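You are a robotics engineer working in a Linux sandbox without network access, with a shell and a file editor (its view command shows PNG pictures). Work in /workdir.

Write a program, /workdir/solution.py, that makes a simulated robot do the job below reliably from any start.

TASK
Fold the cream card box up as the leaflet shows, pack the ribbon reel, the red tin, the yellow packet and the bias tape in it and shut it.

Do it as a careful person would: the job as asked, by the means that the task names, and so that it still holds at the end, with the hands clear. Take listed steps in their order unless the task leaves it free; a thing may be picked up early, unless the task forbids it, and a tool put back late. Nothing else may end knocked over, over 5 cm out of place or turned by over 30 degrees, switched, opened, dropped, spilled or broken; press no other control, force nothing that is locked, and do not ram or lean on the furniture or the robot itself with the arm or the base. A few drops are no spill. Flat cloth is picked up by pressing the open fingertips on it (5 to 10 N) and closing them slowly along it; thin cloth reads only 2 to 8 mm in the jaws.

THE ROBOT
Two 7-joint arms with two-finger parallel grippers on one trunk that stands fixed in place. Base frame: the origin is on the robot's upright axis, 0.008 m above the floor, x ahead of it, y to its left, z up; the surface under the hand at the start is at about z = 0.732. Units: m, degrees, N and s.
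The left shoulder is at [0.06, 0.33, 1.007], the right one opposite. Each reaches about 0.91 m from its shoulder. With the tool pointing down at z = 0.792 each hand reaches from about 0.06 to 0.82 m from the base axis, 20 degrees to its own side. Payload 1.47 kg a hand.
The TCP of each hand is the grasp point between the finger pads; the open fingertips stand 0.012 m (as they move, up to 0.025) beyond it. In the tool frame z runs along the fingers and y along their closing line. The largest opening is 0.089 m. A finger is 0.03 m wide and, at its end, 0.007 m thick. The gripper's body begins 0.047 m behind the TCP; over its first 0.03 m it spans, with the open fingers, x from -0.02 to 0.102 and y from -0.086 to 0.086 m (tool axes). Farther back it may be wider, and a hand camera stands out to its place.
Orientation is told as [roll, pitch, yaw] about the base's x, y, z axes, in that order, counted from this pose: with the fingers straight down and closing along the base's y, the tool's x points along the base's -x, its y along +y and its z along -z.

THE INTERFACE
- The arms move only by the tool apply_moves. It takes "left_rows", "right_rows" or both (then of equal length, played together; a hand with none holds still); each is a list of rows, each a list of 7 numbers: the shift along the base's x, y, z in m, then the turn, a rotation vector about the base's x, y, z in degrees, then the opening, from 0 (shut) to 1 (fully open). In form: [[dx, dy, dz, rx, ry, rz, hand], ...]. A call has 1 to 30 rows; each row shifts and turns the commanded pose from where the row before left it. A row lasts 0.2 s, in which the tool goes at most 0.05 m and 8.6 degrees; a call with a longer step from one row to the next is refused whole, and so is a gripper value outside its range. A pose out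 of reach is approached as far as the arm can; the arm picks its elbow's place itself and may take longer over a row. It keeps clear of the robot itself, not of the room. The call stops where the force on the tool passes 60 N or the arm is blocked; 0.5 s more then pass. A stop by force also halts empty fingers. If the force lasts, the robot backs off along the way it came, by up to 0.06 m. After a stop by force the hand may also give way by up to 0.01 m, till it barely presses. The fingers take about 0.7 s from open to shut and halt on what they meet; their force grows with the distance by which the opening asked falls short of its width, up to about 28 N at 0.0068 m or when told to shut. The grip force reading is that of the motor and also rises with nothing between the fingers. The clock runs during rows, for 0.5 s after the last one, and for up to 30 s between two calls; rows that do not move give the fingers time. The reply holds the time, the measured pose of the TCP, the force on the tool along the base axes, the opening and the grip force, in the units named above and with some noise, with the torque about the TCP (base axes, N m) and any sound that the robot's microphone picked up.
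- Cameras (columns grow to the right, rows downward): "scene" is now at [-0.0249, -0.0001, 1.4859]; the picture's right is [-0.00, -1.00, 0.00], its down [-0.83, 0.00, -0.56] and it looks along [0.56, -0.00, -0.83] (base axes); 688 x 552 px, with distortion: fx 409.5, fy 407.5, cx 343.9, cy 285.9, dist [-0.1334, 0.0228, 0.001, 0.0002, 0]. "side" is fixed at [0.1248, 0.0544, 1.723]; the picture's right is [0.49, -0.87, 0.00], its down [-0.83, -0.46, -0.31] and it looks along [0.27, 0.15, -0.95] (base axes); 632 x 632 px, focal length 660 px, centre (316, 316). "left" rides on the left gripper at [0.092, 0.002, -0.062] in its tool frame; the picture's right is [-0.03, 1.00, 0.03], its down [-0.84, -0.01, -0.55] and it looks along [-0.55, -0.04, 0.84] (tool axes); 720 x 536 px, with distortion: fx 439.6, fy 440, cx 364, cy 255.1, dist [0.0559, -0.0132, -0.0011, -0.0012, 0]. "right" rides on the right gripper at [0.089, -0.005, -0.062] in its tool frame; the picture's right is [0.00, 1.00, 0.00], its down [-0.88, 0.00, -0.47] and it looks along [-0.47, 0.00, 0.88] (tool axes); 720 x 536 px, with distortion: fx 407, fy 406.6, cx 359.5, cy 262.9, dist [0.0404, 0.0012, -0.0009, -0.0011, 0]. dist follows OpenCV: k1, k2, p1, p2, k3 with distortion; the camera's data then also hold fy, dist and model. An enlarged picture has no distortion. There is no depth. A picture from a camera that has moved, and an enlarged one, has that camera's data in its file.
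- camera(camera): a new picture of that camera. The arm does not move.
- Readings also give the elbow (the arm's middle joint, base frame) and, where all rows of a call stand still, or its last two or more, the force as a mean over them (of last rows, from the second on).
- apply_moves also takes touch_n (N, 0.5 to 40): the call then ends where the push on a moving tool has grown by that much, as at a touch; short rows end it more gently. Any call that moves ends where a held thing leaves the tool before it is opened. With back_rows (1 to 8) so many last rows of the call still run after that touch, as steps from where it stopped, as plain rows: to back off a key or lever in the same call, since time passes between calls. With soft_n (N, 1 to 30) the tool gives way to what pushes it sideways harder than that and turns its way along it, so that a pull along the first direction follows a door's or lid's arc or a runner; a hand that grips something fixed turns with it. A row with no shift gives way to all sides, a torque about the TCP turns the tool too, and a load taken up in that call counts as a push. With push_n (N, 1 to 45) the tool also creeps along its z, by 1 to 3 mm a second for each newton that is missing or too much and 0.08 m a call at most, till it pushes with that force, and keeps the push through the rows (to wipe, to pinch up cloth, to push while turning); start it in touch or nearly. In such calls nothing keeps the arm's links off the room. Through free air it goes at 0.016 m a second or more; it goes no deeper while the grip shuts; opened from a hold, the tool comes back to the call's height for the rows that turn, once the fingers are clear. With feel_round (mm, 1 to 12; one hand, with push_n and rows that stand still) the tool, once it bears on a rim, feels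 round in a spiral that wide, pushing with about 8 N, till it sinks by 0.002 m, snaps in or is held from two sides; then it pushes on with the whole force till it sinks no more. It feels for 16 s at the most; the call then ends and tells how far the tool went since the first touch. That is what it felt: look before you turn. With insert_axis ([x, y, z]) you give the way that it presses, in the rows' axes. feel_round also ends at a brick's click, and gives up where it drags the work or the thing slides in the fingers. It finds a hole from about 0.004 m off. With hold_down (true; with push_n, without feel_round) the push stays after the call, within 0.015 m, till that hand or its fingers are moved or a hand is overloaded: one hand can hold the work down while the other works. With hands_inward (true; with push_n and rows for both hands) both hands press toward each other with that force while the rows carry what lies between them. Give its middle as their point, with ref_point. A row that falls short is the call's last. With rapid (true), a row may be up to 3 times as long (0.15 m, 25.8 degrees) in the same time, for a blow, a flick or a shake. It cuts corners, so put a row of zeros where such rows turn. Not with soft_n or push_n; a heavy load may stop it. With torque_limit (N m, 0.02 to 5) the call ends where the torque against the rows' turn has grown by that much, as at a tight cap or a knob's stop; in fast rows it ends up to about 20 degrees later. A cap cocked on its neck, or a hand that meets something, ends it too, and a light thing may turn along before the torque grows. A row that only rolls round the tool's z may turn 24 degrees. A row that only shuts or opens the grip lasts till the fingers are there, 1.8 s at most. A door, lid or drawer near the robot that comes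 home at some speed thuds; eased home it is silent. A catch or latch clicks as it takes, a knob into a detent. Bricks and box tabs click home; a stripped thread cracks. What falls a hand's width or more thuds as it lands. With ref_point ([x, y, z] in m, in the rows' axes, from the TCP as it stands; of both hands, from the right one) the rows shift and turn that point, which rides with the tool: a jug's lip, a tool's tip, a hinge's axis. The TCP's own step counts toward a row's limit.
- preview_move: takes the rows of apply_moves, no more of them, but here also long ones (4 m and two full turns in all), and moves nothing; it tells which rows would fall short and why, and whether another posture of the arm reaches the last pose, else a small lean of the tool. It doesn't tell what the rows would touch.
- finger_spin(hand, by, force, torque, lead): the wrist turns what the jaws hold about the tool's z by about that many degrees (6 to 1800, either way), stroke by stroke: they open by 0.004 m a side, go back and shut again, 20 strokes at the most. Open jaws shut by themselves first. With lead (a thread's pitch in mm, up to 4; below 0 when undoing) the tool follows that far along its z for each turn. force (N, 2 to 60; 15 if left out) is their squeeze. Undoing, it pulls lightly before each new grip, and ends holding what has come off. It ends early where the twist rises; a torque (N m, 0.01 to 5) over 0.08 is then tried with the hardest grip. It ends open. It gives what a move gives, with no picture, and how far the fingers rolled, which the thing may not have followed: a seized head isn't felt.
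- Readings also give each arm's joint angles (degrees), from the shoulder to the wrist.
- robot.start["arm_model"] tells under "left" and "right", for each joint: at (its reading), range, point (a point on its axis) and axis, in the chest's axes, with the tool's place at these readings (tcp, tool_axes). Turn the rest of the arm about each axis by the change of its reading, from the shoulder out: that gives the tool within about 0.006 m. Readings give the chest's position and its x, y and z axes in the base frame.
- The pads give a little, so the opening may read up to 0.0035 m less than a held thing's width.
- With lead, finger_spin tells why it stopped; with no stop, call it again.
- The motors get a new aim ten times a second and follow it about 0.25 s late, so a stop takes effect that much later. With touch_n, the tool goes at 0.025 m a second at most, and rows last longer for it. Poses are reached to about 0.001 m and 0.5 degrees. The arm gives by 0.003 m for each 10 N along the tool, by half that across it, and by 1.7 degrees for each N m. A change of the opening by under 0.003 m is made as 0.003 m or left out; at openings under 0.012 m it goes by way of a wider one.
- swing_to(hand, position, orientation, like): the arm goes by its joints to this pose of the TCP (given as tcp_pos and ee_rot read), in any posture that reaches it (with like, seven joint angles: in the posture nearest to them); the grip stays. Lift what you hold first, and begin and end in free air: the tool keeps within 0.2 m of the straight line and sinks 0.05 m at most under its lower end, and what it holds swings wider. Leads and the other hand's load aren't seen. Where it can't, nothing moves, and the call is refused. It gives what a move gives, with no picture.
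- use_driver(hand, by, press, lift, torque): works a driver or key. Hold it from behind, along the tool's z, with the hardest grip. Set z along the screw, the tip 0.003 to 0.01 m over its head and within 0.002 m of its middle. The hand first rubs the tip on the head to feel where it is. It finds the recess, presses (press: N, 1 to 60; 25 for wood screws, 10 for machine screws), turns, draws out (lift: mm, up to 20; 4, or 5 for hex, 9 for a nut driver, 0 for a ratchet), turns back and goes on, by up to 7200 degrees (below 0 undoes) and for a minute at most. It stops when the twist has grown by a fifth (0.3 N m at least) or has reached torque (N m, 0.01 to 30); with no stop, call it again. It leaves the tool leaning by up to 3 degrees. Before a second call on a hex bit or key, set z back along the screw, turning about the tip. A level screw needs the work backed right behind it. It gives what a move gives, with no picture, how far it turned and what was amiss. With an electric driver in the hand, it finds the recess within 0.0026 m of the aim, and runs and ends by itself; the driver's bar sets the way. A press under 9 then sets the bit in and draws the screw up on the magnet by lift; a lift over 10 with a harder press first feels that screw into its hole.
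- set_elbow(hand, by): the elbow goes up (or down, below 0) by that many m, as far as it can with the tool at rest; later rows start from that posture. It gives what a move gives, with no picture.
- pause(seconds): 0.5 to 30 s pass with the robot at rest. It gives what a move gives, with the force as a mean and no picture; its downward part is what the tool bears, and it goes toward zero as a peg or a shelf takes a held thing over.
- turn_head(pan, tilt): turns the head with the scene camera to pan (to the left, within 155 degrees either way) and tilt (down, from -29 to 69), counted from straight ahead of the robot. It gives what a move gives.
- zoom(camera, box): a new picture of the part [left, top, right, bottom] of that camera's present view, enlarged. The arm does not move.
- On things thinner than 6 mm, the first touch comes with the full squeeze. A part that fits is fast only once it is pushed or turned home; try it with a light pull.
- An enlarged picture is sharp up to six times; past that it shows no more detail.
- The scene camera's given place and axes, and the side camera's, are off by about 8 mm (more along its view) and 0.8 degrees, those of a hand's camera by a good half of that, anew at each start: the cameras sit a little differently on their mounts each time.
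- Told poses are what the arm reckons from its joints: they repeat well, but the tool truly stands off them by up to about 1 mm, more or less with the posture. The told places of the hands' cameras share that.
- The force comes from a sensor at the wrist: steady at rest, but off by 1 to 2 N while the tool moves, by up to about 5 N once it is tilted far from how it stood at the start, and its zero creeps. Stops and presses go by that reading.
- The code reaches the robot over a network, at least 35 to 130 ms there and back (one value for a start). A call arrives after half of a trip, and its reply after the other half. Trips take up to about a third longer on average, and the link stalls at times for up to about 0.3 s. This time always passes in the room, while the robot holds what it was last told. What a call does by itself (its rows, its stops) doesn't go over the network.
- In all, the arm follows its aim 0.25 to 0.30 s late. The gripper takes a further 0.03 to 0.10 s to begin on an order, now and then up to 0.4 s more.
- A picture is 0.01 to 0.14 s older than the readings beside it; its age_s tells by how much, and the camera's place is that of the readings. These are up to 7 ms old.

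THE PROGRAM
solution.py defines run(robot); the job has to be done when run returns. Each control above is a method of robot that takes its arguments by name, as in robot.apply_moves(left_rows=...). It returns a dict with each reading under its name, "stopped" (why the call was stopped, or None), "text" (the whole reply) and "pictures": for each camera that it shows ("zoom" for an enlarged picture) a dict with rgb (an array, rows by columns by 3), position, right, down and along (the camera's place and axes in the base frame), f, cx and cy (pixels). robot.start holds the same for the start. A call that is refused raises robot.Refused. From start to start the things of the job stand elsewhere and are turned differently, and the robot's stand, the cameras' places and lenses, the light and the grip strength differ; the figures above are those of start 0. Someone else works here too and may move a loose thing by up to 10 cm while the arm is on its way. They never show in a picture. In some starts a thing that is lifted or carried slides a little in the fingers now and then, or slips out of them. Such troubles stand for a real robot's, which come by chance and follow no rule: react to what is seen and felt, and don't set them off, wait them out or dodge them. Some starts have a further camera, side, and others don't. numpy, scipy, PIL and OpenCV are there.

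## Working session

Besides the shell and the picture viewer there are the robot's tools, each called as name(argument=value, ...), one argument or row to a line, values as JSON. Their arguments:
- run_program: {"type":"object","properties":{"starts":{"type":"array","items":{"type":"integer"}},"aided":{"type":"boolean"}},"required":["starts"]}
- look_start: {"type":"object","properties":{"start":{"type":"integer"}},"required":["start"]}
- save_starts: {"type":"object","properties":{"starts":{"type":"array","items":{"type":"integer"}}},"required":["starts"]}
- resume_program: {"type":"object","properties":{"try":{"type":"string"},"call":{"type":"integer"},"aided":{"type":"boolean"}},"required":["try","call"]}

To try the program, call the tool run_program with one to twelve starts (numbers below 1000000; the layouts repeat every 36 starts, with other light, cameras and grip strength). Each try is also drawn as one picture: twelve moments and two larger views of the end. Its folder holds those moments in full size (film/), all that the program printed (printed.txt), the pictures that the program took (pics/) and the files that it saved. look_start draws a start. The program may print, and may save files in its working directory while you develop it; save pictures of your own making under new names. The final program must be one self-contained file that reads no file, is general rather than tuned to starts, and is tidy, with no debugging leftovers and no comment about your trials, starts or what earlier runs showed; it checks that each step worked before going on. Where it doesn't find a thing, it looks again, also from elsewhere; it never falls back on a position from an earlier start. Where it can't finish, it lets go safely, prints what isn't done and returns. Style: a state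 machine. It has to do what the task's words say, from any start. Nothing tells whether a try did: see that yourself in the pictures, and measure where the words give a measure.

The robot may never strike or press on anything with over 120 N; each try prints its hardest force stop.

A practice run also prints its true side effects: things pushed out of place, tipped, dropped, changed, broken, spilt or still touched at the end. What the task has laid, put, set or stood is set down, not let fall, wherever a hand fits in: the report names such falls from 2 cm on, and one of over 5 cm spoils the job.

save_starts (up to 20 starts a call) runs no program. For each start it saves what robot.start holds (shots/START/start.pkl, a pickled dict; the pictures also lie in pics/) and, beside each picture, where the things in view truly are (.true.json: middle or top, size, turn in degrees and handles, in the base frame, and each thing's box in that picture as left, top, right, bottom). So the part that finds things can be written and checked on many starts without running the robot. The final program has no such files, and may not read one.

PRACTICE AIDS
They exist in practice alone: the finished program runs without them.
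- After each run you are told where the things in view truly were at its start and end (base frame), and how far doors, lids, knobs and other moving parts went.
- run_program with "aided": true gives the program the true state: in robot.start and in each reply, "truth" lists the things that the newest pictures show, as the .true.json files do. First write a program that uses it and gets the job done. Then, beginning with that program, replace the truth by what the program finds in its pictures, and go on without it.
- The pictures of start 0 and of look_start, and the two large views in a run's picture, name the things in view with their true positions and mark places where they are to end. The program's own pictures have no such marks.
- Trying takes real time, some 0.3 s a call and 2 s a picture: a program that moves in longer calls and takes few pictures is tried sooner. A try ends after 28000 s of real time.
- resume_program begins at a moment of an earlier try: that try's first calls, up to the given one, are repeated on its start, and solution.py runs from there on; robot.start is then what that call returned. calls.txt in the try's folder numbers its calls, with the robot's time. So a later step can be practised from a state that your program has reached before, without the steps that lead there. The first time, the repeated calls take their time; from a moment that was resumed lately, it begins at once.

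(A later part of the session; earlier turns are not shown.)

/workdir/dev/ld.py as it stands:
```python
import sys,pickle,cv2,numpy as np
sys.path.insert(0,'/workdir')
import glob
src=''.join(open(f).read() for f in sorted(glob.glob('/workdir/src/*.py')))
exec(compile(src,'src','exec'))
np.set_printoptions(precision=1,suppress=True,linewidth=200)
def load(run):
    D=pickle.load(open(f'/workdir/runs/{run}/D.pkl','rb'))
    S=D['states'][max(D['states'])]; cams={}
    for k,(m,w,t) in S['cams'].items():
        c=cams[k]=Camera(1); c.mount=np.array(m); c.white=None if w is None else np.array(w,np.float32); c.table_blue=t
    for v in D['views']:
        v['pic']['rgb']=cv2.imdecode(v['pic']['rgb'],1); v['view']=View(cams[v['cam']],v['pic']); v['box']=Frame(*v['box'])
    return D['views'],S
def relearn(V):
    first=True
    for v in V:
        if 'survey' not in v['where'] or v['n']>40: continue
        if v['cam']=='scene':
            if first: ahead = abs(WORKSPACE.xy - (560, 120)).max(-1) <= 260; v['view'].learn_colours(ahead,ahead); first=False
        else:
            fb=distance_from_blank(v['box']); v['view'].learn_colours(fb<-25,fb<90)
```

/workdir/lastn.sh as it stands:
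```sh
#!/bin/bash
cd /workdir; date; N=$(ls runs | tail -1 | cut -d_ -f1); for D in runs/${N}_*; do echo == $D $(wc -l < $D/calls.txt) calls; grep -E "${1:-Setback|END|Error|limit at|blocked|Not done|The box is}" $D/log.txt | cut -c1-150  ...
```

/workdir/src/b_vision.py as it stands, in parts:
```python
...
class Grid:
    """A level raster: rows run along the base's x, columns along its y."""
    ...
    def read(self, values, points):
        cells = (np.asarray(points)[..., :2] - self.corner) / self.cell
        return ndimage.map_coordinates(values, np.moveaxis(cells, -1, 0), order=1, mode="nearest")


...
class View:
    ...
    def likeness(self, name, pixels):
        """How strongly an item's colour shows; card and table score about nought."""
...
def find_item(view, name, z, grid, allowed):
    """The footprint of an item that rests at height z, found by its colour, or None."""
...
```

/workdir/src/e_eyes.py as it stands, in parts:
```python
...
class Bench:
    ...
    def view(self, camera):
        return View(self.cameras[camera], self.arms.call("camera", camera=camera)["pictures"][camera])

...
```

run_program(
  starts=[49,50,52,53,54,55,56,57,59,60],
  aided=true,
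)

```text
start 49: the program ran to its end; ended at 860 s after 409 calls; force stops 0; side effects: none; picture: runs/076_start49/film.png
truly, at the start (base frame, m): cream card box middle [0.578, 0.169, 0.751], turned 0.0 degrees; ribbon reel middle [0.513, -0.054, 0.759], turned 133.0 degrees; cream card box inside top [0.578, 0.17, 0.752], turned 0.0 degrees; red tin middle [0.542, -0.157, 0.758], turned -121.0 degrees; yellow packet middle [0.651, -0.151, 0.757], turned 148.0 degrees; bias tape middle [0.764, -0.071, 0.758], turned -150.0 degrees; cream card box left side middle [0.465, 0.168, 0.751], turned to -0.0 degrees (shut 90.0, open 0.0); cream card box left front ear middle [0.465, 0.061, 0.751], turned to -0.0 degrees (shut 90.0, open 0.0); cream card box left back ear middle [0.464, 0.276, 0.751], turned to 0.0 degrees (shut 90.0, open 0.0); cream card box front wall middle [0.578, 0.06, 0.751], turned to -0.0 degrees (shut 90.0, open 0.0); cream card box wall top middle [0.578, 0.03, 0.751], turned to -0.0 degrees (shut 90.0, open 0.0); cream card box inner wall middle [0.579, 0.001, 0.751], turned to -0.0 degrees (shut 90.0, open 0.0); cream card box back wall middle [0.577, 0.277, 0.751], turned to -0.0 degrees (shut 90.0, open 0.0); cream card box right side middle [0.691, 0.169, 0.751], turned to -0.0 degrees (shut 90.0, open 0.0); cream card box left lid wing middle [0.474, 0.383, 0.751], turned to 0.0 degrees (shut 90.0, open 0.0); cream card box right front ear middle [0.691, 0.062, 0.751], turned to -0.0 degrees (shut 90.0, open 0.0)
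truly, at the end (base frame, m): cream card box middle [0.54, -0.049, 0.751], turned 4.0 degrees; ribbon reel middle [0.568, -0.008, 0.762], turned 122.0 degrees; cream card box inside top [0.54, -0.047, 0.752], turned 4.0 degrees; red tin middle [0.512, -0.087, 0.761], turned -131.0 degrees; yellow packet middle [0.582, -0.076, 0.76], turned 94.0 degrees; bias tape middle [0.502, -0.018, 0.761], turned -85.0 degrees
truly, parts that move: cream card box left side turns from 90 (shut) to 0 (open) degrees: -0 at the start, -0.2 to 149.5 on the way, 89.1 at the end; cream card box left front ear turns from 90 (shut) to 0 (open) degrees: -0 at the start, -39.4 to 171.4 on the way, 89.6 at the end; cream card box left back ear turns from 90 (shut) to 0 (open) degrees: 0 at the start, -39.4 to 172 on the way, 89.4 at the end; cream card box front wall turns from 90 (shut) to 0 (open) degrees: -0 at the start, -0 to 90.6 on the way, 89.5 at the end; cream card box wall top turns from 90 (shut) to 0 (open) degrees: -0 at the start, -0.1 to 88.4 on the way, 86.2 at the end; cream card box inner wall turns from 90 (shut) to 0 (open) degrees: -0 at the start, -0.1 to 121.8 on the way, 93.1 at the end; cream card box back wall turns from 90 (shut) to 0 (open) degrees: -0 at the start, -0.1 to 90.5 on the way, 87 at the end; cream card box right side turns from 90 (shut) to 0 (open) degrees: -0 at the start, -0 to 147.9 on the way, 89.4 at the end

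start 50: the program ran to its end; ended at 1157 s after 524 calls; force stops 0; side effects: none; picture: runs/076_start50/film.png
truly, at the start (base frame, m): cream card box middle [0.379, 0.04, 0.745], turned -4.0 degrees; ribbon reel middle [0.339, -0.177, 0.754], turned -12.0 degrees; cream card box inside top [0.379, 0.042, 0.747], turned -4.0 degrees; red tin middle [0.275, -0.179, 0.752], turned 4.0 degrees; yellow packet middle [0.422, -0.215, 0.752], turned 149.0 degrees; bias tape middle [0.573, 0.026, 0.753], turned 80.0 degrees; cream card box right side middle [0.492, 0.032, 0.745], turned to -0.0 degrees (shut 90.0, open 0.0); cream card box right back ear middle [0.5, 0.139, 0.745], turned to 0.0 degrees (shut 90.0, open 0.0); cream card box back wall middle [0.387, 0.148, 0.745], turned to -0.0 degrees (shut 90.0, open 0.0); cream card box right front ear middle [0.484, -0.075, 0.745], turned to -0.0 degrees (shut 90.0, open 0.0); cream card box front wall middle [0.371, -0.068, 0.745], turned to -0.0 degrees (shut 90.0, open 0.0); cream card box inner wall middle [0.367, -0.127, 0.745], turned to -0.0 degrees (shut 90.0, open 0.0); cream card box wall top middle [0.369, -0.098, 0.745], turned to -0.0 degrees (shut 90.0, open 0.0); leaflet middle [0.734, 0.057, 0.877], turned -98.0 degrees; cream card box left side middle [0.266, 0.048, 0.745], turned to -0.0 degrees (shut 90.0, open 0.0); cream card box right lid wing middle [0.497, 0.247, 0.745], turned to 0.0 degrees (shut 90.0, open 0.0)
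truly, at the end (base frame, m): cream card box middle [0.431, 0.02, 0.745], turned 5.0 degrees; ribbon reel middle [0.456, 0.059, 0.757], turned -21.0 degrees; cream card box inside top [0.431, 0.022, 0.747], turned 5.0 degrees; red tin middle [0.394, -0.3, 0.752], turned 4.0 degrees; yellow packet middle [0.422, -0.215, 0.752], turned 149.0 degrees; bias tape middle [0.573, 0.026, 0.753], turned 80.0 degrees; leaflet middle [0.734, 0.057, 0.877], turned -98.0 degrees; cream card box right side middle [0.517, 0.027, 0.772], turned to 90.1 degrees (shut 90.0, open 0.0); cream card box right front ear middle [0.494, -0.054, 0.772], turned to 89.6 degrees (shut 90.0, open 0.0); cream card box wall top middle [0.437, -0.058, 0.799], turned to 86.0 degrees (shut 90.0, open 0.0); cream card box right back ear middle [0.481, 0.102, 0.772], turned to 91.6 degrees (shut 90.0, open 0.0); cream card box inner wall middle [0.437, -0.055, 0.773], turned to 93.2 degrees (shut 90.0, open 0.0); cream card box front wall middle [0.438, -0.062, 0.772], turned to 89.5 degrees (shut 90.0, open 0.0); cream card box left front ear middle [0.381, -0.063, 0.771], turned to 89.6 degrees (shut 90.0, open 0.0); cream card box left back ear middle [0.368, 0.092, 0.771], turned to 92.0 degrees (shut 90.0, open 0.0); cream card box back wall middle [0.422, 0.128, 0.746], turned to 0.0 degrees (shut 90.0, open 0.0)
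truly, parts that move: cream card box right side turns from 90 (shut) to 0 (open) degrees: -0 at the start, -0 to 154 on the way, 90.1 at the end; cream card box right back ear turns from 90 (shut) to 0 (open) degrees: 0 at the start, -55.8 to 171.9 on the way, 91.6 at the end; cream card box back wall turns from 90 (shut) to 0 (open) degrees: -0 at the start, -0.1 to 0.4 on the way, 0 at the end; cream card box right front ear turns from 90 (shut) to 0 (open) degrees: -0 at the start, -55.9 to 172 on the way, 89.6 at the end; cream card box front wall turns from 90 (shut) to 0 (open) degrees: -0 at the start, -0 to 90.8 on the way, 89.5 at the end; cream card box inner wall turns from 90 (shut) to 0 (open) degrees: -0 at the start, -0 to 130.9 on the way, 93.2 at the end; cream card box wall top turns from 90 (shut) to 0 (open) degrees: -0 at the start, -0 to 89.1 on the way, 86 at the end; cream card box left side turns from 90 (shut) to 0 (open) degrees: -0 at the start, -0 to 153 on the way, 91.3 at the end

start 52: the program ran to its end; ended at 735 s after 364 calls; force stops 0; side effects: none; picture: runs/076_start52/film.png
truly, at the start (base frame, m): cream card box middle [0.6, 0.146, 0.744], turned -1.0 degrees; ribbon reel middle [0.738, -0.099, 0.752], turned -32.0 degrees; cream card box inside top [0.6, 0.147, 0.745], turned -1.0 degrees; red tin middle [0.524, -0.112, 0.751], turned 117.0 degrees; yellow packet middle [0.632, -0.101, 0.75], turned -152.0 degrees; bias tape middle [0.817, -0.009, 0.752], turned -76.0 degrees; cream card box left side middle [0.487, 0.148, 0.744], turned to -0.0 degrees (shut 90.0, open 0.0); cream card box left front ear middle [0.484, 0.041, 0.744], turned to -0.0 degrees (shut 90.0, open 0.0);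 cream card box left back ear middle [0.489, 0.256, 0.744], turned to 0.0 degrees (shut 90.0, open 0.0); cream card box front wall middle [0.597, 0.037, 0.744], turned to -0.0 degrees (shut 90.0, open 0.0); cream card box back wall middle [0.602, 0.254, 0.744], turned to -0.0 degrees (shut 90.0, open 0.0); cream card box wall top middle [0.597, 0.008, 0.744], turned to -0.0 degrees (shut 90.0, open 0.0); cream card box left lid wing middle [0.502, 0.363, 0.744], turned to 0.0 degrees (shut 90.0, open 0.0); cream card box inner wall middle [0.596, -0.022, 0.744], turned to -0.0 degrees (shut 90.0, open 0.0); cream card box lid middle [0.605, 0.357, 0.744], turned to 0.0 degrees (shut 90.0, open 0.0); cream card box right side middle [0.713, 0.143, 0.744], turned to -0.0 degrees (shut 90.0, open 0.0)
truly, at the end (base frame, m): cream card box middle [0.541, -0.048, 0.744], turned 4.0 degrees; ribbon reel middle [0.566, -0.007, 0.755], turned -29.0 degrees; cream card box inside top [0.541, -0.047, 0.745], turned 4.0 degrees; red tin middle [0.512, -0.087, 0.754], turned 103.0 degrees; yellow packet middle [0.58, -0.076, 0.753], turned -86.0 degrees; bias tape middle [0.501, -0.016, 0.755], turned -86.0 degrees
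truly, parts that move: cream card box left side turns from 90 (shut) to 0 (open) degrees: -0 at the start, -0.2 to 147.1 on the way, 89.4 at the end; cream card box left front ear turns from 90 (shut) to 0 (open) degrees: -0 at the start, -28.8 to 172 on the way, 89.6 at the end; cream card box left back ear turns from 90 (shut) to 0 (open) degrees: 0 at the start, -28.7 to 171.3 on the way, 89.4 at the end; cream card box front wall turns from 90 (shut) to 0 (open) degrees: -0 at the start, -0 to 90.5 on the way, 89.5 at the end; cream card box back wall turns from 90 (shut) to 0 (open) degrees: -0 at the start, -0.1 to 90.5 on the way, 87 at the end; cream card box wall top turns from 90 (shut) to 0 (open) degrees: -0 at the start, -0 to 87.1 on the way, 85 at the end; cream card box left lid wing turns from 90 (shut) to 0 (open) degrees: 0 at the start, 0 to 157.1 on the way, 92.3 at the end; cream card box inner wall turns from 90 (shut) to 0 (open) degrees: -0 at the start, -0 to 120 on the way, 94.2 at the end

start 53: the program ran to its end; ended at 691 s after 332 calls; force stops 0; side effects: none; picture: runs/076_start53/film.png
truly, at the start (base frame, m): cream card box middle [0.554, 0.186, 0.734], turned -35.0 degrees; ribbon reel middle [0.333, -0.005, 0.742], turned -14.0 degrees; cream card box inside top [0.555, 0.188, 0.735], turned -35.0 degrees; red tin middle [0.5, -0.202, 0.742], turned -4.0 degrees; yellow packet middle [0.421, -0.118, 0.74], turned 154.0 degrees; bias tape middle [0.569, -0.137, 0.741], turned -57.0 degrees; cream card box left front ear middle [0.4, 0.163, 0.734], turned to -0.0 degrees (shut 90.0, open 0.0); cream card box left side middle [0.461, 0.251, 0.734], turned to -0.0 degrees (shut 90.0, open 0.0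); cream card box inner wall middle [0.458, 0.049, 0.734], turned to -0.0 degrees (shut 90.0, open 0.0); cream card box front wall middle [0.492, 0.098, 0.734], turned to -0.0 degrees (shut 90.0, open 0.0); cream card box wall top middle [0.475, 0.073, 0.734], turned to -0.0 degrees (shut 90.0, open 0.0); cream card box right front ear middle [0.585, 0.033, 0.734], turned to -0.0 degrees (shut 90.0, open 0.0); cream card box left back ear middle [0.523, 0.339, 0.734], turned to 0.0 degrees (shut 90.0, open 0.0); cream card box back wall middle [0.616, 0.275, 0.734], turned to -0.0 degrees (shut 90.0, open 0.0); cream card box right side middle [0.647, 0.121, 0.734], turned to -0.0 degrees (shut 90.0, open 0.0); cream card box left lid wing middle [0.593, 0.421, 0.734], turned to 0.0 degrees (shut 90.0, open 0.0)
truly, at the end (base frame, m): cream card box middle [0.582, -0.038, 0.734], turned 18.0 degrees; ribbon reel middle [0.599, 0.008, 0.745], turned -41.0 degrees; cream card box inside top [0.582, -0.037, 0.735], turned 18.0 degrees; red tin middle [0.567, -0.084, 0.745], turned 0.0 degrees; yellow packet middle [0.63, -0.056, 0.743], turned 109.0 degrees; bias tape middle [0.537, -0.019, 0.744], turned -72.0 degrees
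truly, parts that move: cream card box left front ear turns from 90 (shut) to 0 (open) degrees: -0 at the start, -27.9 to 170.5 on the way, 89.6 at the end; cream card box left side turns from 90 (shut) to 0 (open) degrees: -0 at the start, -0 to 146.8 on the way, 89 at the end; cream card box inner wall turns from 90 (shut) to 0 (open) degrees: -0 at the start, -0 to 118.7 on the way, 95.1 at the end; cream card box front wall turns from 90 (shut) to 0 (open) degrees: -0 at the start, -0 to 90.8 on the way, 89.5 at the end; cream card box wall top turns from 90 (shut) to 0 (open) degrees: -0 at the start, -0 to 86 on the way, 84.1 at the end; cream card box right front ear turns from 90 (shut) to 0 (open) degrees: -0 at the start, -27.4 to 172 on the way, 89.6 at the end; cream card box left back ear turns from 90 (shut) to 0 (open) degrees: 0 at the start, -27.9 to 170.1 on the way, 89.4 at the end; cream card box back wall turns from 90 (shut) to 0 (open) degrees: -0 at the start, -0.1 to 90.5 on the way, 87.1 at the end

start 54: the program ran to its end; ended at 758 s after 344 calls; force stops 0; side effects: none; picture: runs/076_start54/film.png
truly, at the start (base frame, m): cream card box middle [0.6, 0.151, 0.742], turned -55.0 degrees; ribbon reel middle [0.377, -0.12, 0.751], turned 32.0 degrees; cream card box inside top [0.602, 0.152, 0.744], turned -55.0 degrees; red tin middle [0.389, -0.033, 0.75], turned 97.0 degrees; yellow packet middle [0.511, -0.064, 0.749], turned 126.0 degrees; bias tape middle [0.501, -0.171, 0.75], turned -145.0 degrees; cream card box left front ear middle [0.447, 0.181, 0.742], turned to -0.0 degrees (shut 90.0, open 0.0); cream card box left side middle [0.535, 0.243, 0.742], turned to -0.0 degrees (shut 90.0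, open 0.0); cream card box right front ear middle [0.578, -0.003, 0.742], turned to -0.0 degrees (shut 90.0, open 0.0); cream card box front wall middle [0.512, 0.088, 0.742], turned to -0.0 degrees (shut 90.0, open 0.0); cream card box wall top middle [0.488, 0.071, 0.742], turned to -0.0 degrees (shut 90.0, open 0.0); cream card box inner wall middle [0.464, 0.054, 0.742], turned to -0.0 degrees (shut 90.0, open 0.0); cream card box left back ear middle [0.622, 0.305, 0.742], turned to 0.0 degrees (shut 90.0, open 0.0); cream card box back wall middle [0.688, 0.214, 0.742], turned to -0.0 degrees (shut 90.0, open 0.0); cream card box right side middle [0.666, 0.059, 0.742], turned to -0.0 degrees (shut 90.0, open 0.0)
truly, at the end (base frame, m): cream card box middle [0.514, -0.027, 0.742], turned -1.0 degrees; ribbon reel middle [0.542, 0.009, 0.754], turned -44.0 degrees; cream card box inside top [0.514, -0.026, 0.744], turned -1.0 degrees; red tin middle [0.48, -0.063, 0.753], turned 81.0 degrees; yellow packet middle [0.55, -0.059, 0.752], turned 88.0 degrees; bias tape middle [0.474, 0.008, 0.753], turned -91.0 degrees
truly, parts that move: cream card box left front ear turns from 90 (shut) to 0 (open) degrees: -0 at the start, -27.9 to 172 on the way, 89.6 at the end; cream card box left side turns from 90 (shut) to 0 (open) degrees: -0 at the start, -0.2 to 146.8 on the way, 89.6 at the end; cream card box right front ear turns from 90 (shut) to 0 (open) degrees: -0 at the start, -28.6 to 172 on the way, 89.6 at the end; cream card box front wall turns from 90 (shut) to 0 (open) degrees: -0 at the start, -0 to 90.6 on the way, 89.5 at the end; cream card box wall top turns from 90 (shut) to 0 (open) degrees: -0 at the start, -0 to 87.2 on the way, 85.4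 at the end; cream card box inner wall turns from 90 (shut) to 0 (open) degrees: -0 at the start, -0.1 to 130.9 on the way, 93.8 at the end; cream card box left back ear turns from 90 (shut) to 0 (open) degrees: 0 at the start, -27.9 to 170.9 on the way, 89.4 at the end; cream card box back wall turns from 90 (shut) to 0 (open) degrees: -0 at the start, -0.1 to 90.5 on the way, 87.1 at the end

start 55: the program ran to its end; ended at 642 s after 300 calls; force stops 0; side effects: none; picture: runs/076_start55/film.png
truly, at the start (base frame, m): cream card box middle [0.439, 0.161, 0.742], turned 6.0 degrees; ribbon reel middle [0.43, -0.151, 0.751], turned 91.0 degrees; cream card box inside top [0.439, 0.163, 0.744], turned 6.0 degrees; red tin middle [0.376, -0.062, 0.75], turned -77.0 degrees; yellow packet middle [0.511, -0.095, 0.75], turned -133.0 degrees; bias tape middle [0.622, -0.059, 0.75], turned -65.0 degrees; cream card box back wall middle [0.428, 0.269, 0.742], turned to -0.0 degrees (shut 90.0, open 0.0); cream card box inner wall middle [0.457, -0.005, 0.742], turned to -0.0 degrees (shut 90.0, open 0.0); cream card box left side middle [0.327, 0.15, 0.742], turned to -0.0 degrees (shut 90.0, open 0.0); cream card box right side middle [0.552, 0.173, 0.742], turned to -0.0 degrees (shut 90.0, open 0.0); cream card box front wall middle [0.451, 0.053, 0.742], turned to -0.0 degrees (shut 90.0, open 0.0); cream card box left back ear middle [0.316, 0.257, 0.742], turned to 0.0 degrees (shut 90.0, open 0.0); cream card box wall top middle [0.454, 0.024, 0.742], turned to -0.0 degrees (shut 90.0, open 0.0); cream card box right back ear middle [0.541, 0.28, 0.742], turned to 0.0 degrees (shut 90.0, open 0.0); cream card box left front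 ear middle [0.338, 0.043, 0.742], turned to -0.0 degrees (shut 90.0, open 0.0); cream card box right front ear middle [0.563, 0.066, 0.742], turned to -0.0 degrees (shut 90.0, open 0.0)
truly, at the end (base frame, m): cream card box middle [0.382, 0.056, 0.742], turned -10.0 degrees; ribbon reel middle [0.414, 0.087, 0.754], turned 52.0 degrees; cream card box inside top [0.382, 0.057, 0.744], turned -10.0 degrees; red tin middle [0.343, 0.025, 0.753], turned -117.0 degrees; yellow packet middle [0.411, 0.016, 0.753], turned 80.0 degrees; bias tape middle [0.348, 0.095, 0.753], turned -100.0 degrees; cream card box left back ear middle [0.339, 0.143, 0.769], turned to 89.7 degrees (shut 90.0, open 0.0); cream card box back wall middle [0.396, 0.137, 0.769], turned to 87.7 degrees (shut 90.0, open 0.0)
truly, parts that move: cream card box back wall turns from 90 (shut) to 0 (open) degrees: -0 at the start, -0.1 to 90.5 on the way, 87.7 at the end; cream card box inner wall turns from 90 (shut) to 0 (open) degrees: -0 at the start, -0 to 117.8 on the way, 96.3 at the end; cream card box left side turns from 90 (shut) to 0 (open) degrees: -0 at the start, -0 to 146.9 on the way, 89.4 at the end; cream card box right side turns from 90 (shut) to 0 (open) degrees: -0 at the start, -0 to 149 on the way, 89 at the end; cream card box front wall turns from 90 (shut) to 0 (open) degrees: -0 at the start, -0 to 90.7 on the way, 89.5 at the end; cream card box left back ear turns from 90 (shut) to 0 (open) degrees: 0 at the start, -27.9 to 171 on the way, 89.7 at the end; cream card box wall top turns from 90 (shut) to 0 (open) degrees: -0 at the start, -0 to 85.3 on the way, 82.9 at the end; cream card box right back ear turns from 90 (shut) to 0 (open) degrees: 0 at the start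, -36.8 to 171.3 on the way, 89.4 at the end

start 56: the program ran to its end; ended at 679 s after 328 calls; force stops 0; side effects: none; picture: runs/076_start56/film.png
truly, at the start (base frame, m): cream card box middle [0.55, 0.173, 0.745], turned -7.0 degrees; ribbon reel middle [0.604, -0.174, 0.753], turned 110.0 degrees; cream card box inside top [0.55, 0.174, 0.746], turned -7.0 degrees; red tin middle [0.394, 0.034, 0.753], turned 7.0 degrees; yellow packet middle [0.524, -0.072, 0.752], turned -93.0 degrees; bias tape middle [0.42, -0.171, 0.752], turned -68.0 degrees; cream card box left side middle [0.438, 0.186, 0.745], turned to -0.0 degrees (shut 90.0, open 0.0); cream card box inner wall middle [0.53, 0.006, 0.745], turned to -0.0 degrees (shut 90.0, open 0.0); cream card box left back ear middle [0.451, 0.293, 0.745], turned to 0.0 degrees (shut 90.0, open 0.0); cream card box left front ear middle [0.425, 0.079, 0.745], turned to -0.0 degrees (shut 90.0, open 0.0); cream card box wall top middle [0.534, 0.035, 0.745], turned to -0.0 degrees (shut 90.0, open 0.0); cream card box back wall middle [0.563, 0.28, 0.745], turned to -0.0 degrees (shut 90.0, open 0.0); cream card box front wall middle [0.537, 0.065, 0.745], turned to -0.0 degrees (shut 90.0, open 0.0); cream card box left lid wing middle [0.474, 0.398, 0.745], turned to 0.0 degrees (shut 90.0, open 0.0); cream card box right front ear middle [0.649, 0.052, 0.745], turned to -0.0 degrees (shut 90.0, open 0.0); cream card box lid middle [0.575, 0.382, 0.745], turned to 0.0 degrees (shut 90.0, open 0.0)
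truly, at the end (base frame, m): cream card box middle [0.446, 0.038, 0.745], turned 4.0 degrees; ribbon reel middle [0.47, 0.08, 0.756], turned 119.0 degrees; cream card box inside top [0.446, 0.04, 0.746], turned 4.0 degrees; red tin middle [0.415, -0.001, 0.756], turned -5.0 degrees; yellow packet middle [0.484, 0.009, 0.755], turned -86.0 degrees; bias tape middle [0.403, 0.071, 0.755], turned -87.0 degrees; cream card box left back ear middle [0.383, 0.112, 0.772], turned to 89.5 degrees (shut 90.0, open 0.0)
truly, parts that move: cream card box left side turns from 90 (shut) to 0 (open) degrees: -0 at the start, -0 to 145.9 on the way, 89.2 at the end; cream card box inner wall turns from 90 (shut) to 0 (open) degrees: -0 at the start, -0 to 117.4 on the way, 89.7 at the end; cream card box left back ear turns from 90 (shut) to 0 (open) degrees: 0 at the start, -26.8 to 172 on the way, 89.5 at the end; cream card box left front ear turns from 90 (shut) to 0 (open) degrees: -0 at the start, -26.8 to 172 on the way, 89.6 at the end; cream card box wall top turns from 90 (shut) to 0 (open) degrees: -0 at the start, -0 to 89.6 on the way, 89.5 at the end; cream card box back wall turns from 90 (shut) to 0 (open) degrees: -0 at the start, -0.1 to 90.5 on the way, 87.1 at the end; cream card box front wall turns from 90 (shut) to 0 (open) degrees: -0 at the start, -0 to 90.6 on the way, 89.5 at the end; cream card box left lid wing turns from 90 (shut) to 0 (open) degrees: 0 at the start, 0 to 152.1 on the way, 89.9 at the end

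start 57: the program ran to its end; ended at 706 s after 345 calls; force stops 0; side effects: none; picture: runs/076_start57/film.png
truly, at the start (base frame, m): cream card box middle [0.576, 0.166, 0.738], turned 8.0 degrees; ribbon reel middle [0.377, -0.109, 0.746], turned -82.0 degrees; cream card box inside top [0.576, 0.168, 0.74], turned 8.0 degrees; red tin middle [0.591, -0.174, 0.745], turned -18.0 degrees; yellow packet middle [0.375, 0.031, 0.744], turned -92.0 degrees; bias tape middle [0.446, -0.031, 0.746], turned 93.0 degrees; cream card box left side middle [0.464, 0.151, 0.738], turned to -0.0 degrees (shut 90.0, open 0.0); cream card box left back ear middle [0.45, 0.258, 0.738], turned to 0.0 degrees (shut 90.0, open 0.0); cream card box back wall middle [0.562, 0.274, 0.738], turned to -0.0 degrees (shut 90.0, open 0.0); cream card box left lid wing middle [0.446, 0.365, 0.738], turned to 0.0 degrees (shut 90.0, open 0.0); cream card box left front ear middle [0.478, 0.045, 0.738], turned to -0.0 degrees (shut 90.0, open 0.0); cream card box lid middle [0.548, 0.376, 0.738], turned to -0.0 degrees (shut 90.0, open 0.0); cream card box front wall middle [0.591, 0.059, 0.738], turned to -0.0 degrees (shut 90.0, open 0.0); cream card box wall top middle [0.595, 0.029, 0.738], turned to -0.0 degrees (shut 90.0, open 0.0); cream card box right side middle [0.688, 0.181, 0.738], turned to -0.0 degrees (shut 90.0, open 0.0); cream card box right back ear middle [0.674, 0.288, 0.738], turned to 0.0 degrees (shut 90.0, open 0.0)
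truly, at the end (base frame, m): cream card box middle [0.514, -0.02, 0.738], turned 5.0 degrees; ribbon reel middle [0.539, 0.023, 0.749], turned -152.0 degrees; cream card box inside top [0.514, -0.018, 0.74], turned 5.0 degrees; red tin middle [0.485, -0.058, 0.748], turned -28.0 degrees; yellow packet middle [0.554, -0.045, 0.747], turned -85.0 degrees; bias tape middle [0.473, 0.01, 0.749], turned 95.0 degrees
truly, parts that move: cream card box left side turns from 90 (shut) to 0 (open) degrees: -0 at the start, -0 to 145.9 on the way, 89.3 at the end; cream card box left back ear turns from 90 (shut) to 0 (open) degrees: 0 at the start, -26.9 to 170.9 on the way, 89.4 at the end; cream card box back wall turns from 90 (shut) to 0 (open) degrees: -0 at the start, -0.1 to 90.5 on the way, 87.1 at the end; cream card box left lid wing turns from 90 (shut) to 0 (open) degrees: 0 at the start, 0 to 155.1 on the way, 91.8 at the end; cream card box left front ear turns from 90 (shut) to 0 (open) degrees: -0 at the start, -27 to 172 on the way, 89.6 at the end; cream card box lid turns from 90 (shut) to 0 (open) degrees: -0 at the start, -0 to 93.6 on the way, 93.6 at the end; cream card box front wall turns from 90 (shut) to 0 (open) degrees: -0 at the start, -0 to 90.8 on the way, 89.5 at the end; cream card box wall top turns from 90 (shut) to 0 (open) degrees: -0 at the start, -0 to 88 on the way, 84.6 at the end

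start 59: the program ran to its end; ended at 692 s after 340 calls; force stops 0; side effects: none; picture: runs/076_start59/film.png
truly, at the start (base frame, m): cream card box middle [0.485, 0.16, 0.75], turned -13.0 degrees; ribbon reel middle [0.304, -0.022, 0.758], turned 5.0 degrees; cream card box inside top [0.485, 0.162, 0.752], turned -13.0 degrees; red tin middle [0.402, -0.086, 0.758], turned -107.0 degrees; yellow packet middle [0.536, -0.078, 0.757], turned 168.0 degrees; bias tape middle [0.442, -0.169, 0.758], turned 171.0 degrees; cream card box left side middle [0.375, 0.186, 0.75], turned to -0.0 degrees (shut 90.0, open 0.0); cream card box inner wall middle [0.446, -0.003, 0.75], turned to -0.0 degrees (shut 90.0, open 0.0); cream card box left back ear middle [0.4, 0.291, 0.75], turned to 0.0 degrees (shut 90.0, open 0.0); cream card box back wall middle [0.51, 0.265, 0.75], turned to -0.0 degrees (shut 90.0, open 0.0); cream card box wall top middle [0.453, 0.026, 0.75], turned to -0.0 degrees (shut 90.0, open 0.0); cream card box left front ear middle [0.35, 0.081, 0.75], turned to -0.0 degrees (shut 90.0, open 0.0); cream card box front wall middle [0.46, 0.055, 0.75], turned to -0.0 degrees (shut 90.0, open 0.0); cream card box left lid wing middle [0.435, 0.392, 0.75], turned to 0.0 degrees (shut 90.0, open 0.0); cream card box right side middle [0.595, 0.134, 0.75], turned to -0.0 degrees (shut 90.0, open 0.0); cream card box lid middle [0.534, 0.366, 0.75], turned to 0.0 degrees (shut 90.0, open 0.0)
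truly, at the end (base frame, m): cream card box middle [0.49, 0.047, 0.75], turned 19.0 degrees; ribbon reel middle [0.504, 0.092, 0.761], turned 9.0 degrees; cream card box inside top [0.49, 0.048, 0.752], turned 19.0 degrees; red tin middle [0.472, 0.001, 0.761], turned -88.0 degrees; yellow packet middle [0.536, 0.03, 0.76], turned 109.0 degrees; bias tape middle [0.443, 0.064, 0.761], turned 109.0 degrees
truly, parts that move: cream card box left side turns from 90 (shut) to 0 (open) degrees: -0 at the start, -0 to 143.5 on the way, 89 at the end; cream card box inner wall turns from 90 (shut) to 0 (open) degrees: -0 at the start, -0 to 117.5 on the way, 94.6 at the end; cream card box left back ear turns from 90 (shut) to 0 (open) degrees: 0 at the start, -20.1 to 172 on the way, 89.4 at the end; cream card box back wall turns from 90 (shut) to 0 (open) degrees: -0 at the start, -0.1 to 90.5 on the way, 87.2 at the end; cream card box wall top turns from 90 (shut) to 0 (open) degrees: -0 at the start, -0 to 86.9 on the way, 84.6 at the end; cream card box left front ear turns from 90 (shut) to 0 (open) degrees: -0 at the start, -20.2 to 172 on the way, 89.6 at the end; cream card box front wall turns from 90 (shut) to 0 (open) degrees: -0 at the start, -0 to 90.6 on the way, 89.5 at the end; cream card box left lid wing turns from 90 (shut) to 0 (open) degrees: 0 at the start, 0 to 152.3 on the way, 90.1 at the end

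start 60: the program ran to its end; ended at 710 s after 340 calls; force stops 0; side effects: none; picture: runs/076_start60/film.png
truly, at the start (base frame, m): cream card box middle [0.599, 0.17, 0.746], turned 14.0 degrees; ribbon reel middle [0.69, -0.125, 0.754], turned -166.0 degrees; cream card box inside top [0.598, 0.171, 0.747], turned 14.0 degrees; red tin middle [0.441, -0.14, 0.753], turned 10.0 degrees; yellow packet middle [0.577, -0.081, 0.752], turned -14.0 degrees; bias tape middle [0.555, -0.148, 0.753], turned -104.0 degrees; cream card box left side middle [0.489, 0.142, 0.746], turned to -0.0 degrees (shut 90.0, open 0.0); cream card box left back ear middle [0.463, 0.246, 0.746], turned to 0.0 degrees (shut 90.0, open 0.0); cream card box left front ear middle [0.516, 0.037, 0.746], turned to -0.0 degrees (shut 90.0, open 0.0); cream card box back wall middle [0.572, 0.275, 0.746], turned to -0.0 degrees (shut 90.0, open 0.0); cream card box left lid wing middle [0.446, 0.352, 0.746], turned to 0.0 degrees (shut 90.0, open 0.0); cream card box front wall middle [0.626, 0.065, 0.746], turned to -0.0 degrees (shut 90.0, open 0.0); cream card box wall top middle [0.633, 0.036, 0.746], turned to -0.0 degrees (shut 90.0, open 0.0); cream card box lid middle [0.546, 0.374, 0.746], turned to -0.0 degrees (shut 90.0, open 0.0); cream card box inner wall middle [0.641, 0.008, 0.746], turned to -0.0 degrees (shut 90.0, open 0.0); cream card box right side middle [0.708, 0.198, 0.746], turned to -0.0 degrees (shut 90.0, open 0.0)
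truly, at the end (base frame, m): cream card box middle [0.472, 0.01, 0.746], turned 0.0 degrees; ribbon reel middle [0.499, 0.05, 0.757], turned 179.0 degrees; cream card box inside top [0.472, 0.012, 0.747], turned 0.0 degrees; red tin middle [0.437, -0.027, 0.756], turned -20.0 degrees; yellow packet middle [0.507, -0.02, 0.755], turned -91.0 degrees; bias tape middle [0.433, 0.044, 0.756], turned -91.0 degrees
truly, parts that move: cream card box left side turns from 90 (shut) to 0 (open) degrees: -0 at the start, -0.1 to 151.5 on the way, 89.5 at the end; cream card box left back ear turns from 90 (shut) to 0 (open) degrees: 0 at the start, -47 to 172 on the way, 89.4 at the end; cream card box left front ear turns from 90 (shut) to 0 (open) degrees: -0 at the start, -47 to 172 on the way, 89.6 at the end; cream card box back wall turns from 90 (shut) to 0 (open) degrees: -0 at the start, -0.1 to 90.5 on the way, 86.9 at the end; cream card box left lid wing turns from 90 (shut) to 0 (open) degrees: 0 at the start, 0 to 152.9 on the way, 89.5 at the end; cream card box front wall turns from 90 (shut) to 0 (open) degrees: -0 at the start, -0 to 90.8 on the way, 89.5 at the end; cream card box wall top turns from 90 (shut) to 0 (open) degrees: -0 at the start, -0 to 85.7 on the way, 82.6 at the end; cream card box lid turns from 90 (shut) to 0 (open) degrees: -0 at the start, -0.1 to 93.4 on the way, 93.4 at the end
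```

```bash
cd /workdir && ./lastn.sh
```

```text
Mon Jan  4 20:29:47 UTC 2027
== runs/076_start49 409 calls
      1 Setback in packing the items: the bias tape cannot be seen from close by.
      1 The box is folded, packed and shut.
      1 END Sr=89 Sl=89 EFr=90 EFl=90 EBr=89 EBl=89 F=90 T=86 I=93 B=87 L=93 Wr=92 Wl=92 Fl=87
== runs/076_start50 524 calls
      9 Setback in packing the items: the bias tape cannot be seen from close by.
      1 Not done: packing the items, shutting the lid.
      1 END Sr=90 Sl=91 EFr=90 EFl=90 EBr=92 EBl=92 F=90 T=86 I=93 B=0 L=-0 Wr=92 Wl=92 Fl=45
== runs/076_start52 364 calls
      1 The box is folded, packed and shut.
      1 END Sr=89 Sl=89 EFr=90 EFl=90 EBr=89 EBl=89 F=90 T=85 I=94 B=87 L=93 Wr=91 Wl=92 Fl=87
== runs/076_start53 332 calls
      1 The box is folded, packed and shut.
      1 END Sr=89 Sl=89 EFr=90 EFl=90 EBr=89 EBl=89 F=90 T=84 I=95 B=87 L=93 Wr=91 Wl=91 Fl=87
== runs/076_start54 344 calls
      1 The box is folded, packed and shut.
      1 END Sr=90 Sl=90 EFr=90 EFl=90 EBr=89 EBl=89 F=90 T=85 I=94 B=87 L=93 Wr=91 Wl=92 Fl=87
== runs/076_start55 300 calls
      1 The box is folded, packed and shut.
      1 END Sr=89 Sl=89 EFr=90 EFl=90 EBr=89 EBl=90 F=90 T=83 I=96 B=88 L=93 Wr=91 Wl=92 Fl=87
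== runs/076_start56 328 calls
      1 The box is folded, packed and shut.
      1 END Sr=90 Sl=89 EFr=90 EFl=90 EBr=89 EBl=90 F=90 T=90 I=90 B=87 L=94 Wr=89 Wl=90 Fl=86
== runs/076_start57 345 calls
      1 Setback in packing the items: the move was stopped: stopped in row 7 (right hand): the held thing left the tool; the commanded pose is now the measure
      1 The box is folded, packed and shut.
      1 END Sr=90 Sl=89 EFr=90 EFl=90 EBr=89 EBl=89 F=90 T=85 I=95 B=87 L=94 Wr=91 Wl=92 Fl=86
== runs/076_start59 340 calls
      1 The box is folded, packed and shut.
      1 END Sr=89 Sl=89 EFr=90 EFl=90 EBr=89 EBl=89 F=90 T=85 I=95 B=87 L=93 Wr=90 Wl=90 Fl=87
== runs/076_start60 340 calls
      1 Setback in laying the blank within reach: the yellow packet is not in the fingers.
      1 The box is folded, packed and shut.
      1 END Sr=90 Sl=90 EFr=90 EFl=90 EBr=89 EBl=89 F=90 T=83 I=96 B=87 L=93 Wr=91 Wl=90 Fl=86
```

```bash
cd /workdir; for s in 50 49 60 57; do echo --- $s; grep -m1 -B40 "Setback" runs/076_start$s/log.txt | grep -E "items|pick|camera|carry" | cut -c1-130 | tail -9; done; cat > dev/showi.py <<'E'
exec(open('/workdir/dev/ld.py').read())
from PIL import Image
ims=[]
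for a in sys.argv[1:]:
    run,n,name=a.split(':'); n=int(n); name=eval(name); V,S=load(run); v=[v for v in V if v['n']>=n][0]; view=v['view']
    rgb=v['pic']['rgb'].copy(); h,w=rgb.shape[:2]; px=np.dstack(np.meshgrid(np.arange(w),np.arange(h))).astype(float)
    L=view.likeness(name,px); seg=np.dstack([np.clip(L*600,0,255),(L>.15)*255,(L>.1)*255]).astype(np.uint8)
    t=v['truth'][name]; c=1000*np.array(t['centre']); print(a,v['n'],t.get('size'),find_item(view,name,v['box'].z,Grid(c,150,1),1))
    ims.append(np.hstack([cv2.resize(i,(540,402),interpolation=cv2.INTER_AREA) for i in(rgb,seg)]))
Image.fromarray(np.vstack(ims)).save('/workdir/m.png')
E
```

```text
--- 50
  # items 
  # items 
281 overview:835 camera
284 pick:1403 camera
  # items  reel(28,40|48x48 e10) tape(144,-6|63x32 e6)
  # items  reel(28,40|48x48 e9) tape(144,-6|63x32 e6)
288 pick:1403 camera
  # items 
Setback in packing the items: the bias tape cannot be seen from close by.
--- 49
  # items 
289 overview:835 camera
292 pick:1403 camera
  # items 
  # items 
295 overview:835 camera
298 pick:1403 camera
  # items 
Setback in packing the items: the bias tape cannot be seen from close by.
--- 60
24 pick:1408  r(-84.3,-236.9,35.8) w82.8 F(0.0,0.4,-0.3)
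25 pick:1409  r(-84.7,-237.2,11.1) w82.8 F(-0.2,0.1,0.0)
26 pick:1414  r(-84.7,-237.4,3.7) w54.7 F(-0.1,0.2,-0.0)
27 pick:1414  r(-84.8,-237.3,3.6) w54.0 F(-0.1,0.2,-0.0)
28 pick:1414  r(-84.7,-237.4,3.3) w52.1 F(-0.1,0.2,0.0)
29 pick:1414  r(-84.8,-237.3,3.1) w50.9 F(-0.1,0.2,-0.0)
30 pick:1414  r(-84.7,-237.4,2.7) w48.6 F(-0.1,0.2,-0.0)
31 pick:1414  r(-84.8,-237.3,2.6) w47.9 F(-0.0,0.2,-0.0)
32 pick:1418  r(-84.7,-237.4,11.1) w82.8 F(-0.0,0.2,-0.0)
--- 57
257 view_from:827 camera
  # items  tape(-124,-173|68x35 e1) packet(-25,-182|60x39 e1)
260 pick:1403 camera
  # items  tape(-124,-174|67x34 e1)
261 pick:1408  r(-124.6,-173.7,32.4) w58.9 F(-0.1,0.0,0.2)
262 pick:1409  r(-124.5,-174.1,7.0) w58.9 F(0.1,0.3,0.0)
263 pick:1414  r(-124.3,-174.0,3.7) w33.5 F(0.1,0.3,0.1) g8.2
264 carry:1428  r(-112.2,-143.6,73.4) w30.4 F(0.3,0.2,-0.1) !!stopped in row 7 (right hand): the held thing left the tool; the com
Setback in packing the items: the move was stopped: stopped in row 7 (right hand): the held thing left the tool; the commanded pos
```

```bash
cd /workdir && cat dev/showi.py && wc -l src/*.py && cat src/e_eyes.py
```

```text
exec(open('/workdir/dev/ld.py').read())
from PIL import Image
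ims=[]
for a in sys.argv[1:]:
    run,n,name=a.split(':'); n=int(n); name=eval(name); V,S=load(run); v=[v for v in V if v['n']>=n][0]; view=v['view']
    rgb=v['pic']['rgb'].copy(); h,w=rgb.shape[:2]; px=np.dstack(np.meshgrid(np.arange(w),np.arange(h))).astype(float)
    L=view.likeness(name,px); seg=np.dstack([np.clip(L*600,0,255),(L>.15)*255,(L>.1)*255]).astype(np.uint8)
    t=v['truth'][name]; c=1000*np.array(t['centre']); print(a,v['n'],t.get('size'),find_item(view,name,v['box'].z,Grid(c,150,1),1))
    ims.append(np.hstack([cv2.resize(i,(540,402),interpolation=cv2.INTER_AREA) for i in(rgb,seg)]))
Image.fromarray(np.vstack(ims)).save('/workdir/m.png')
  142 src/a_model.py
  314 src/b_vision.py
  219 src/c_arms.py
  114 src/d_plan.py
  149 src/e_eyes.py
  621 src/f_job.py
 1559 total


# ---------------------------------------------------------------- keeping track of things

CLEAR_HEIGHT = 130
FACING = {LEFT: 90, RIGHT: -90}
HEAD_POSES = ((0, 56), (20, 52), (-20, 52), (0, 42))


class Bench:
    """What is known of the table, the box and the items, and the looks that keep it true."""

    def __init__(self, arms):
        self.arms = arms
        self.cameras, self.folds, self.items = {}, {}, {}
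        self.box = Frame(520, 100, TABLE_Z, 0)
        self.room = None
        self.head_poses = itertools.cycle(HEAD_POSES)

    def view(self, camera):
        return View(self.cameras[camera], self.arms.call("camera", camera=camera)["pictures"][camera])

    def close_up(self, scene, v, radius):
        """An enlarged picture of the box from the head."""
        pixels = scene.project(self.box.point([(0, v, 0) + radius * heading(a) for a in range(0, 360, 30)]))
        corners = np.clip([pixels.min(0), pixels.max(0)], 0, scene.rgb.shape[1::-1])
        reply = self.arms.call("zoom", camera=SCENE, box=corners.astype(int).ravel().tolist())
        return View(scene.camera, reply["pictures"]["zoom"])

    def turn_head(self):
        pan, tilt = next(self.head_poses)
        self.arms.call("turn_head", pan=pan, tilt=tilt)

    def view_from(self, hand, position, facing):
        facing += np.clip(twist := wrist_twist(hand, position, facing), -MAX_TWIST, MAX_TWIST) - twist
        pose = Pose(within_reach(hand, position, UPRIGHT_REACH), facing, UPRIGHT, OPEN)
        self.arms.travel(hand, pose, self.box.z + CLEAR_HEIGHT)
        return self.view(hand)

    def view_over(self, hand, v):
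        return self.view_from(hand, self.box.point((0, v, 190)), self.box.yaw + FACING[hand])

    def overview(self):
        for hand in HANDS:
            self.arms.stand_aside(hand)
        return self.view(SCENE)

    def survey(self):
        """Find the flat blank, feel its height, calibrate the cameras on it and map the table."""
        self.cameras = {SCENE: Camera(1), LEFT: Camera(0.6), RIGHT: Camera(0.6)}
        scene = self.overview()
        ahead = abs(WORKSPACE.xy - (560, 120)).max(-1) <= 260
        scene.learn_colours(ahead, ahead)
        self.box = search_box(scene, Frame(520, 100, TABLE_Z, 0), {}, 350, 180)
        if fit_box(scene, self.box, {}).match.share < 0.3:
            raise Setback("the blank is not in view")
        views = [self.close_up(scene, 60, 330)]
        self.box = self.box._replace(z=self.feel_height())
        from_blank = distance_from_blank(self.box)
        for hand, v, facing in ((RIGHT, -150, -90), (LEFT, 150, -70), (LEFT, 130, 90)):
            views.append(self.view_from(hand, self.box.point((-30, v, 210)), self.box.yaw + facing))
            views[-1].learn_colours(from_blank < -25, from_blank < 90)
        matches = [sight_box(view, self.box, {}, 45, 3).match for view in views]
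        for reach in (8, 5, 3, 3):
            self.box, misfit = calibrate([match for match in matches if match.share > 0.3], self.box)
            matches = [view.match(self.box, {}, reach) for view in views]
        if misfit > 1.5 or sum(match.share > 0.3 for match in matches) < 3:
            raise Setback("the views of the blank disagree")
        self.room = map_table(scene, self.box)
        self.spot_items(scene, SLOTS)

    def feel_height(self):
        tip = Tip(self.box, FACING[LEFT])
        self.arms.travel(LEFT, tip.at((-30, 50, 35)), self.box.z + CLEAR_HEIGHT)
        if not self.arms.move(LEFT, [tip.at((-30, 50, -25))], pace=3, touch_n=3):
            raise Setback("the finger did not meet the blank")
        height = self.box.z + tip.where(self.arms.pose(LEFT))[2] - CARD
        self.arms.rise(LEFT, height + CLEAR_HEIGHT)
        self.arms.stand_aside(LEFT)
        return height

    def spot_items(self, scene, names):
        """Rough places of items from the head, which is turned if one does not show."""
        grid = Grid((550, 0), 500, 2)
        on_table = WORKSPACE.read(self.room, grid.xy) > -5
        for _ in HEAD_POSES:
            found = {name: find_item(scene, name, self.box.z, grid, on_table) for name in names}
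            for name, item in found.items():
                if item:
                    self.items[name] = item._replace(length=USUAL_SIZE[name][0], width=USUAL_SIZE[name][1])
            names = [name for name, item in found.items() if not item]
            if not names:
                return
            self.turn_head()
            scene = self.view(SCENE)
        raise Setback("cannot see the " + " or the ".join(names))

    def locate(self, hand, v):
        """Find the box exactly, from a hand that stands over its middle line."""
        for _ in range(3):
            view = self.view_over(hand, v)
            box, match, doubt = sight_box(view, self.box, self.folds, 110, 21)
            if match.share < 0.33 or doubt > 3:
                break
            shift, self.box = span(np.subtract(box, self.box)), box
            if shift < 20:
                return view
        raise Setback("the box is not where it was")

    def check_fold(self, name, least, hand, v):
        """See that a panel which was folded square has stayed up."""
        self.folds[name] = 89
        view = self.locate(hand, v)
        self.folds[name] = measure_fold(view, self.box, self.folds, name)
        if self.folds[name] < least:
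            raise Setback(f"the {name[0]} sprang back")

    def find_again(self):
        """Look for the box from the head, with both hands out of the way."""
        scene = self.overview()
        box, match, _ = sight_box(scene, self.box, self.folds, 200, 60)
        if match.share > 0.2:
            self.box = box

    def in_box(self, item):
        return outside([(85, -80, 80)], self.box, item.centre) == 0

    def measure_items(self, view):
        """Update the items that show whole near where they were; give their names."""
        seen = []
        for name, known in self.items.items():
            grid = Grid(known.centre, 150, 1)
            item = find_item(view, name, self.box.z + CARD * self.in_box(known), grid,
                             WORKSPACE.read(self.room, grid.xy) > -5)
            if item and item.whole and view.shows(item.centre + UP * ITEM_HEIGHT, item.length / 2 + 4):
                self.items[name] = item
                seen.append(name)
        return seen

    def others(self, name):
        return [item for item in self.items.values() if item.name != name]

    def from_walls(self, points):
        """Level distance of points from the parts of the box that stand up."""
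        if "front" not in self.folds:
            return np.full(len(points), 100.0)
        local = self.box.local(points)
        tray = abs(np.maximum(abs(local[:, 0]) - 86, abs(local[:, 1]) - 78)) - 4
        return np.minimum(tray, outside([(88, 140, 320)], self.box, points))
```

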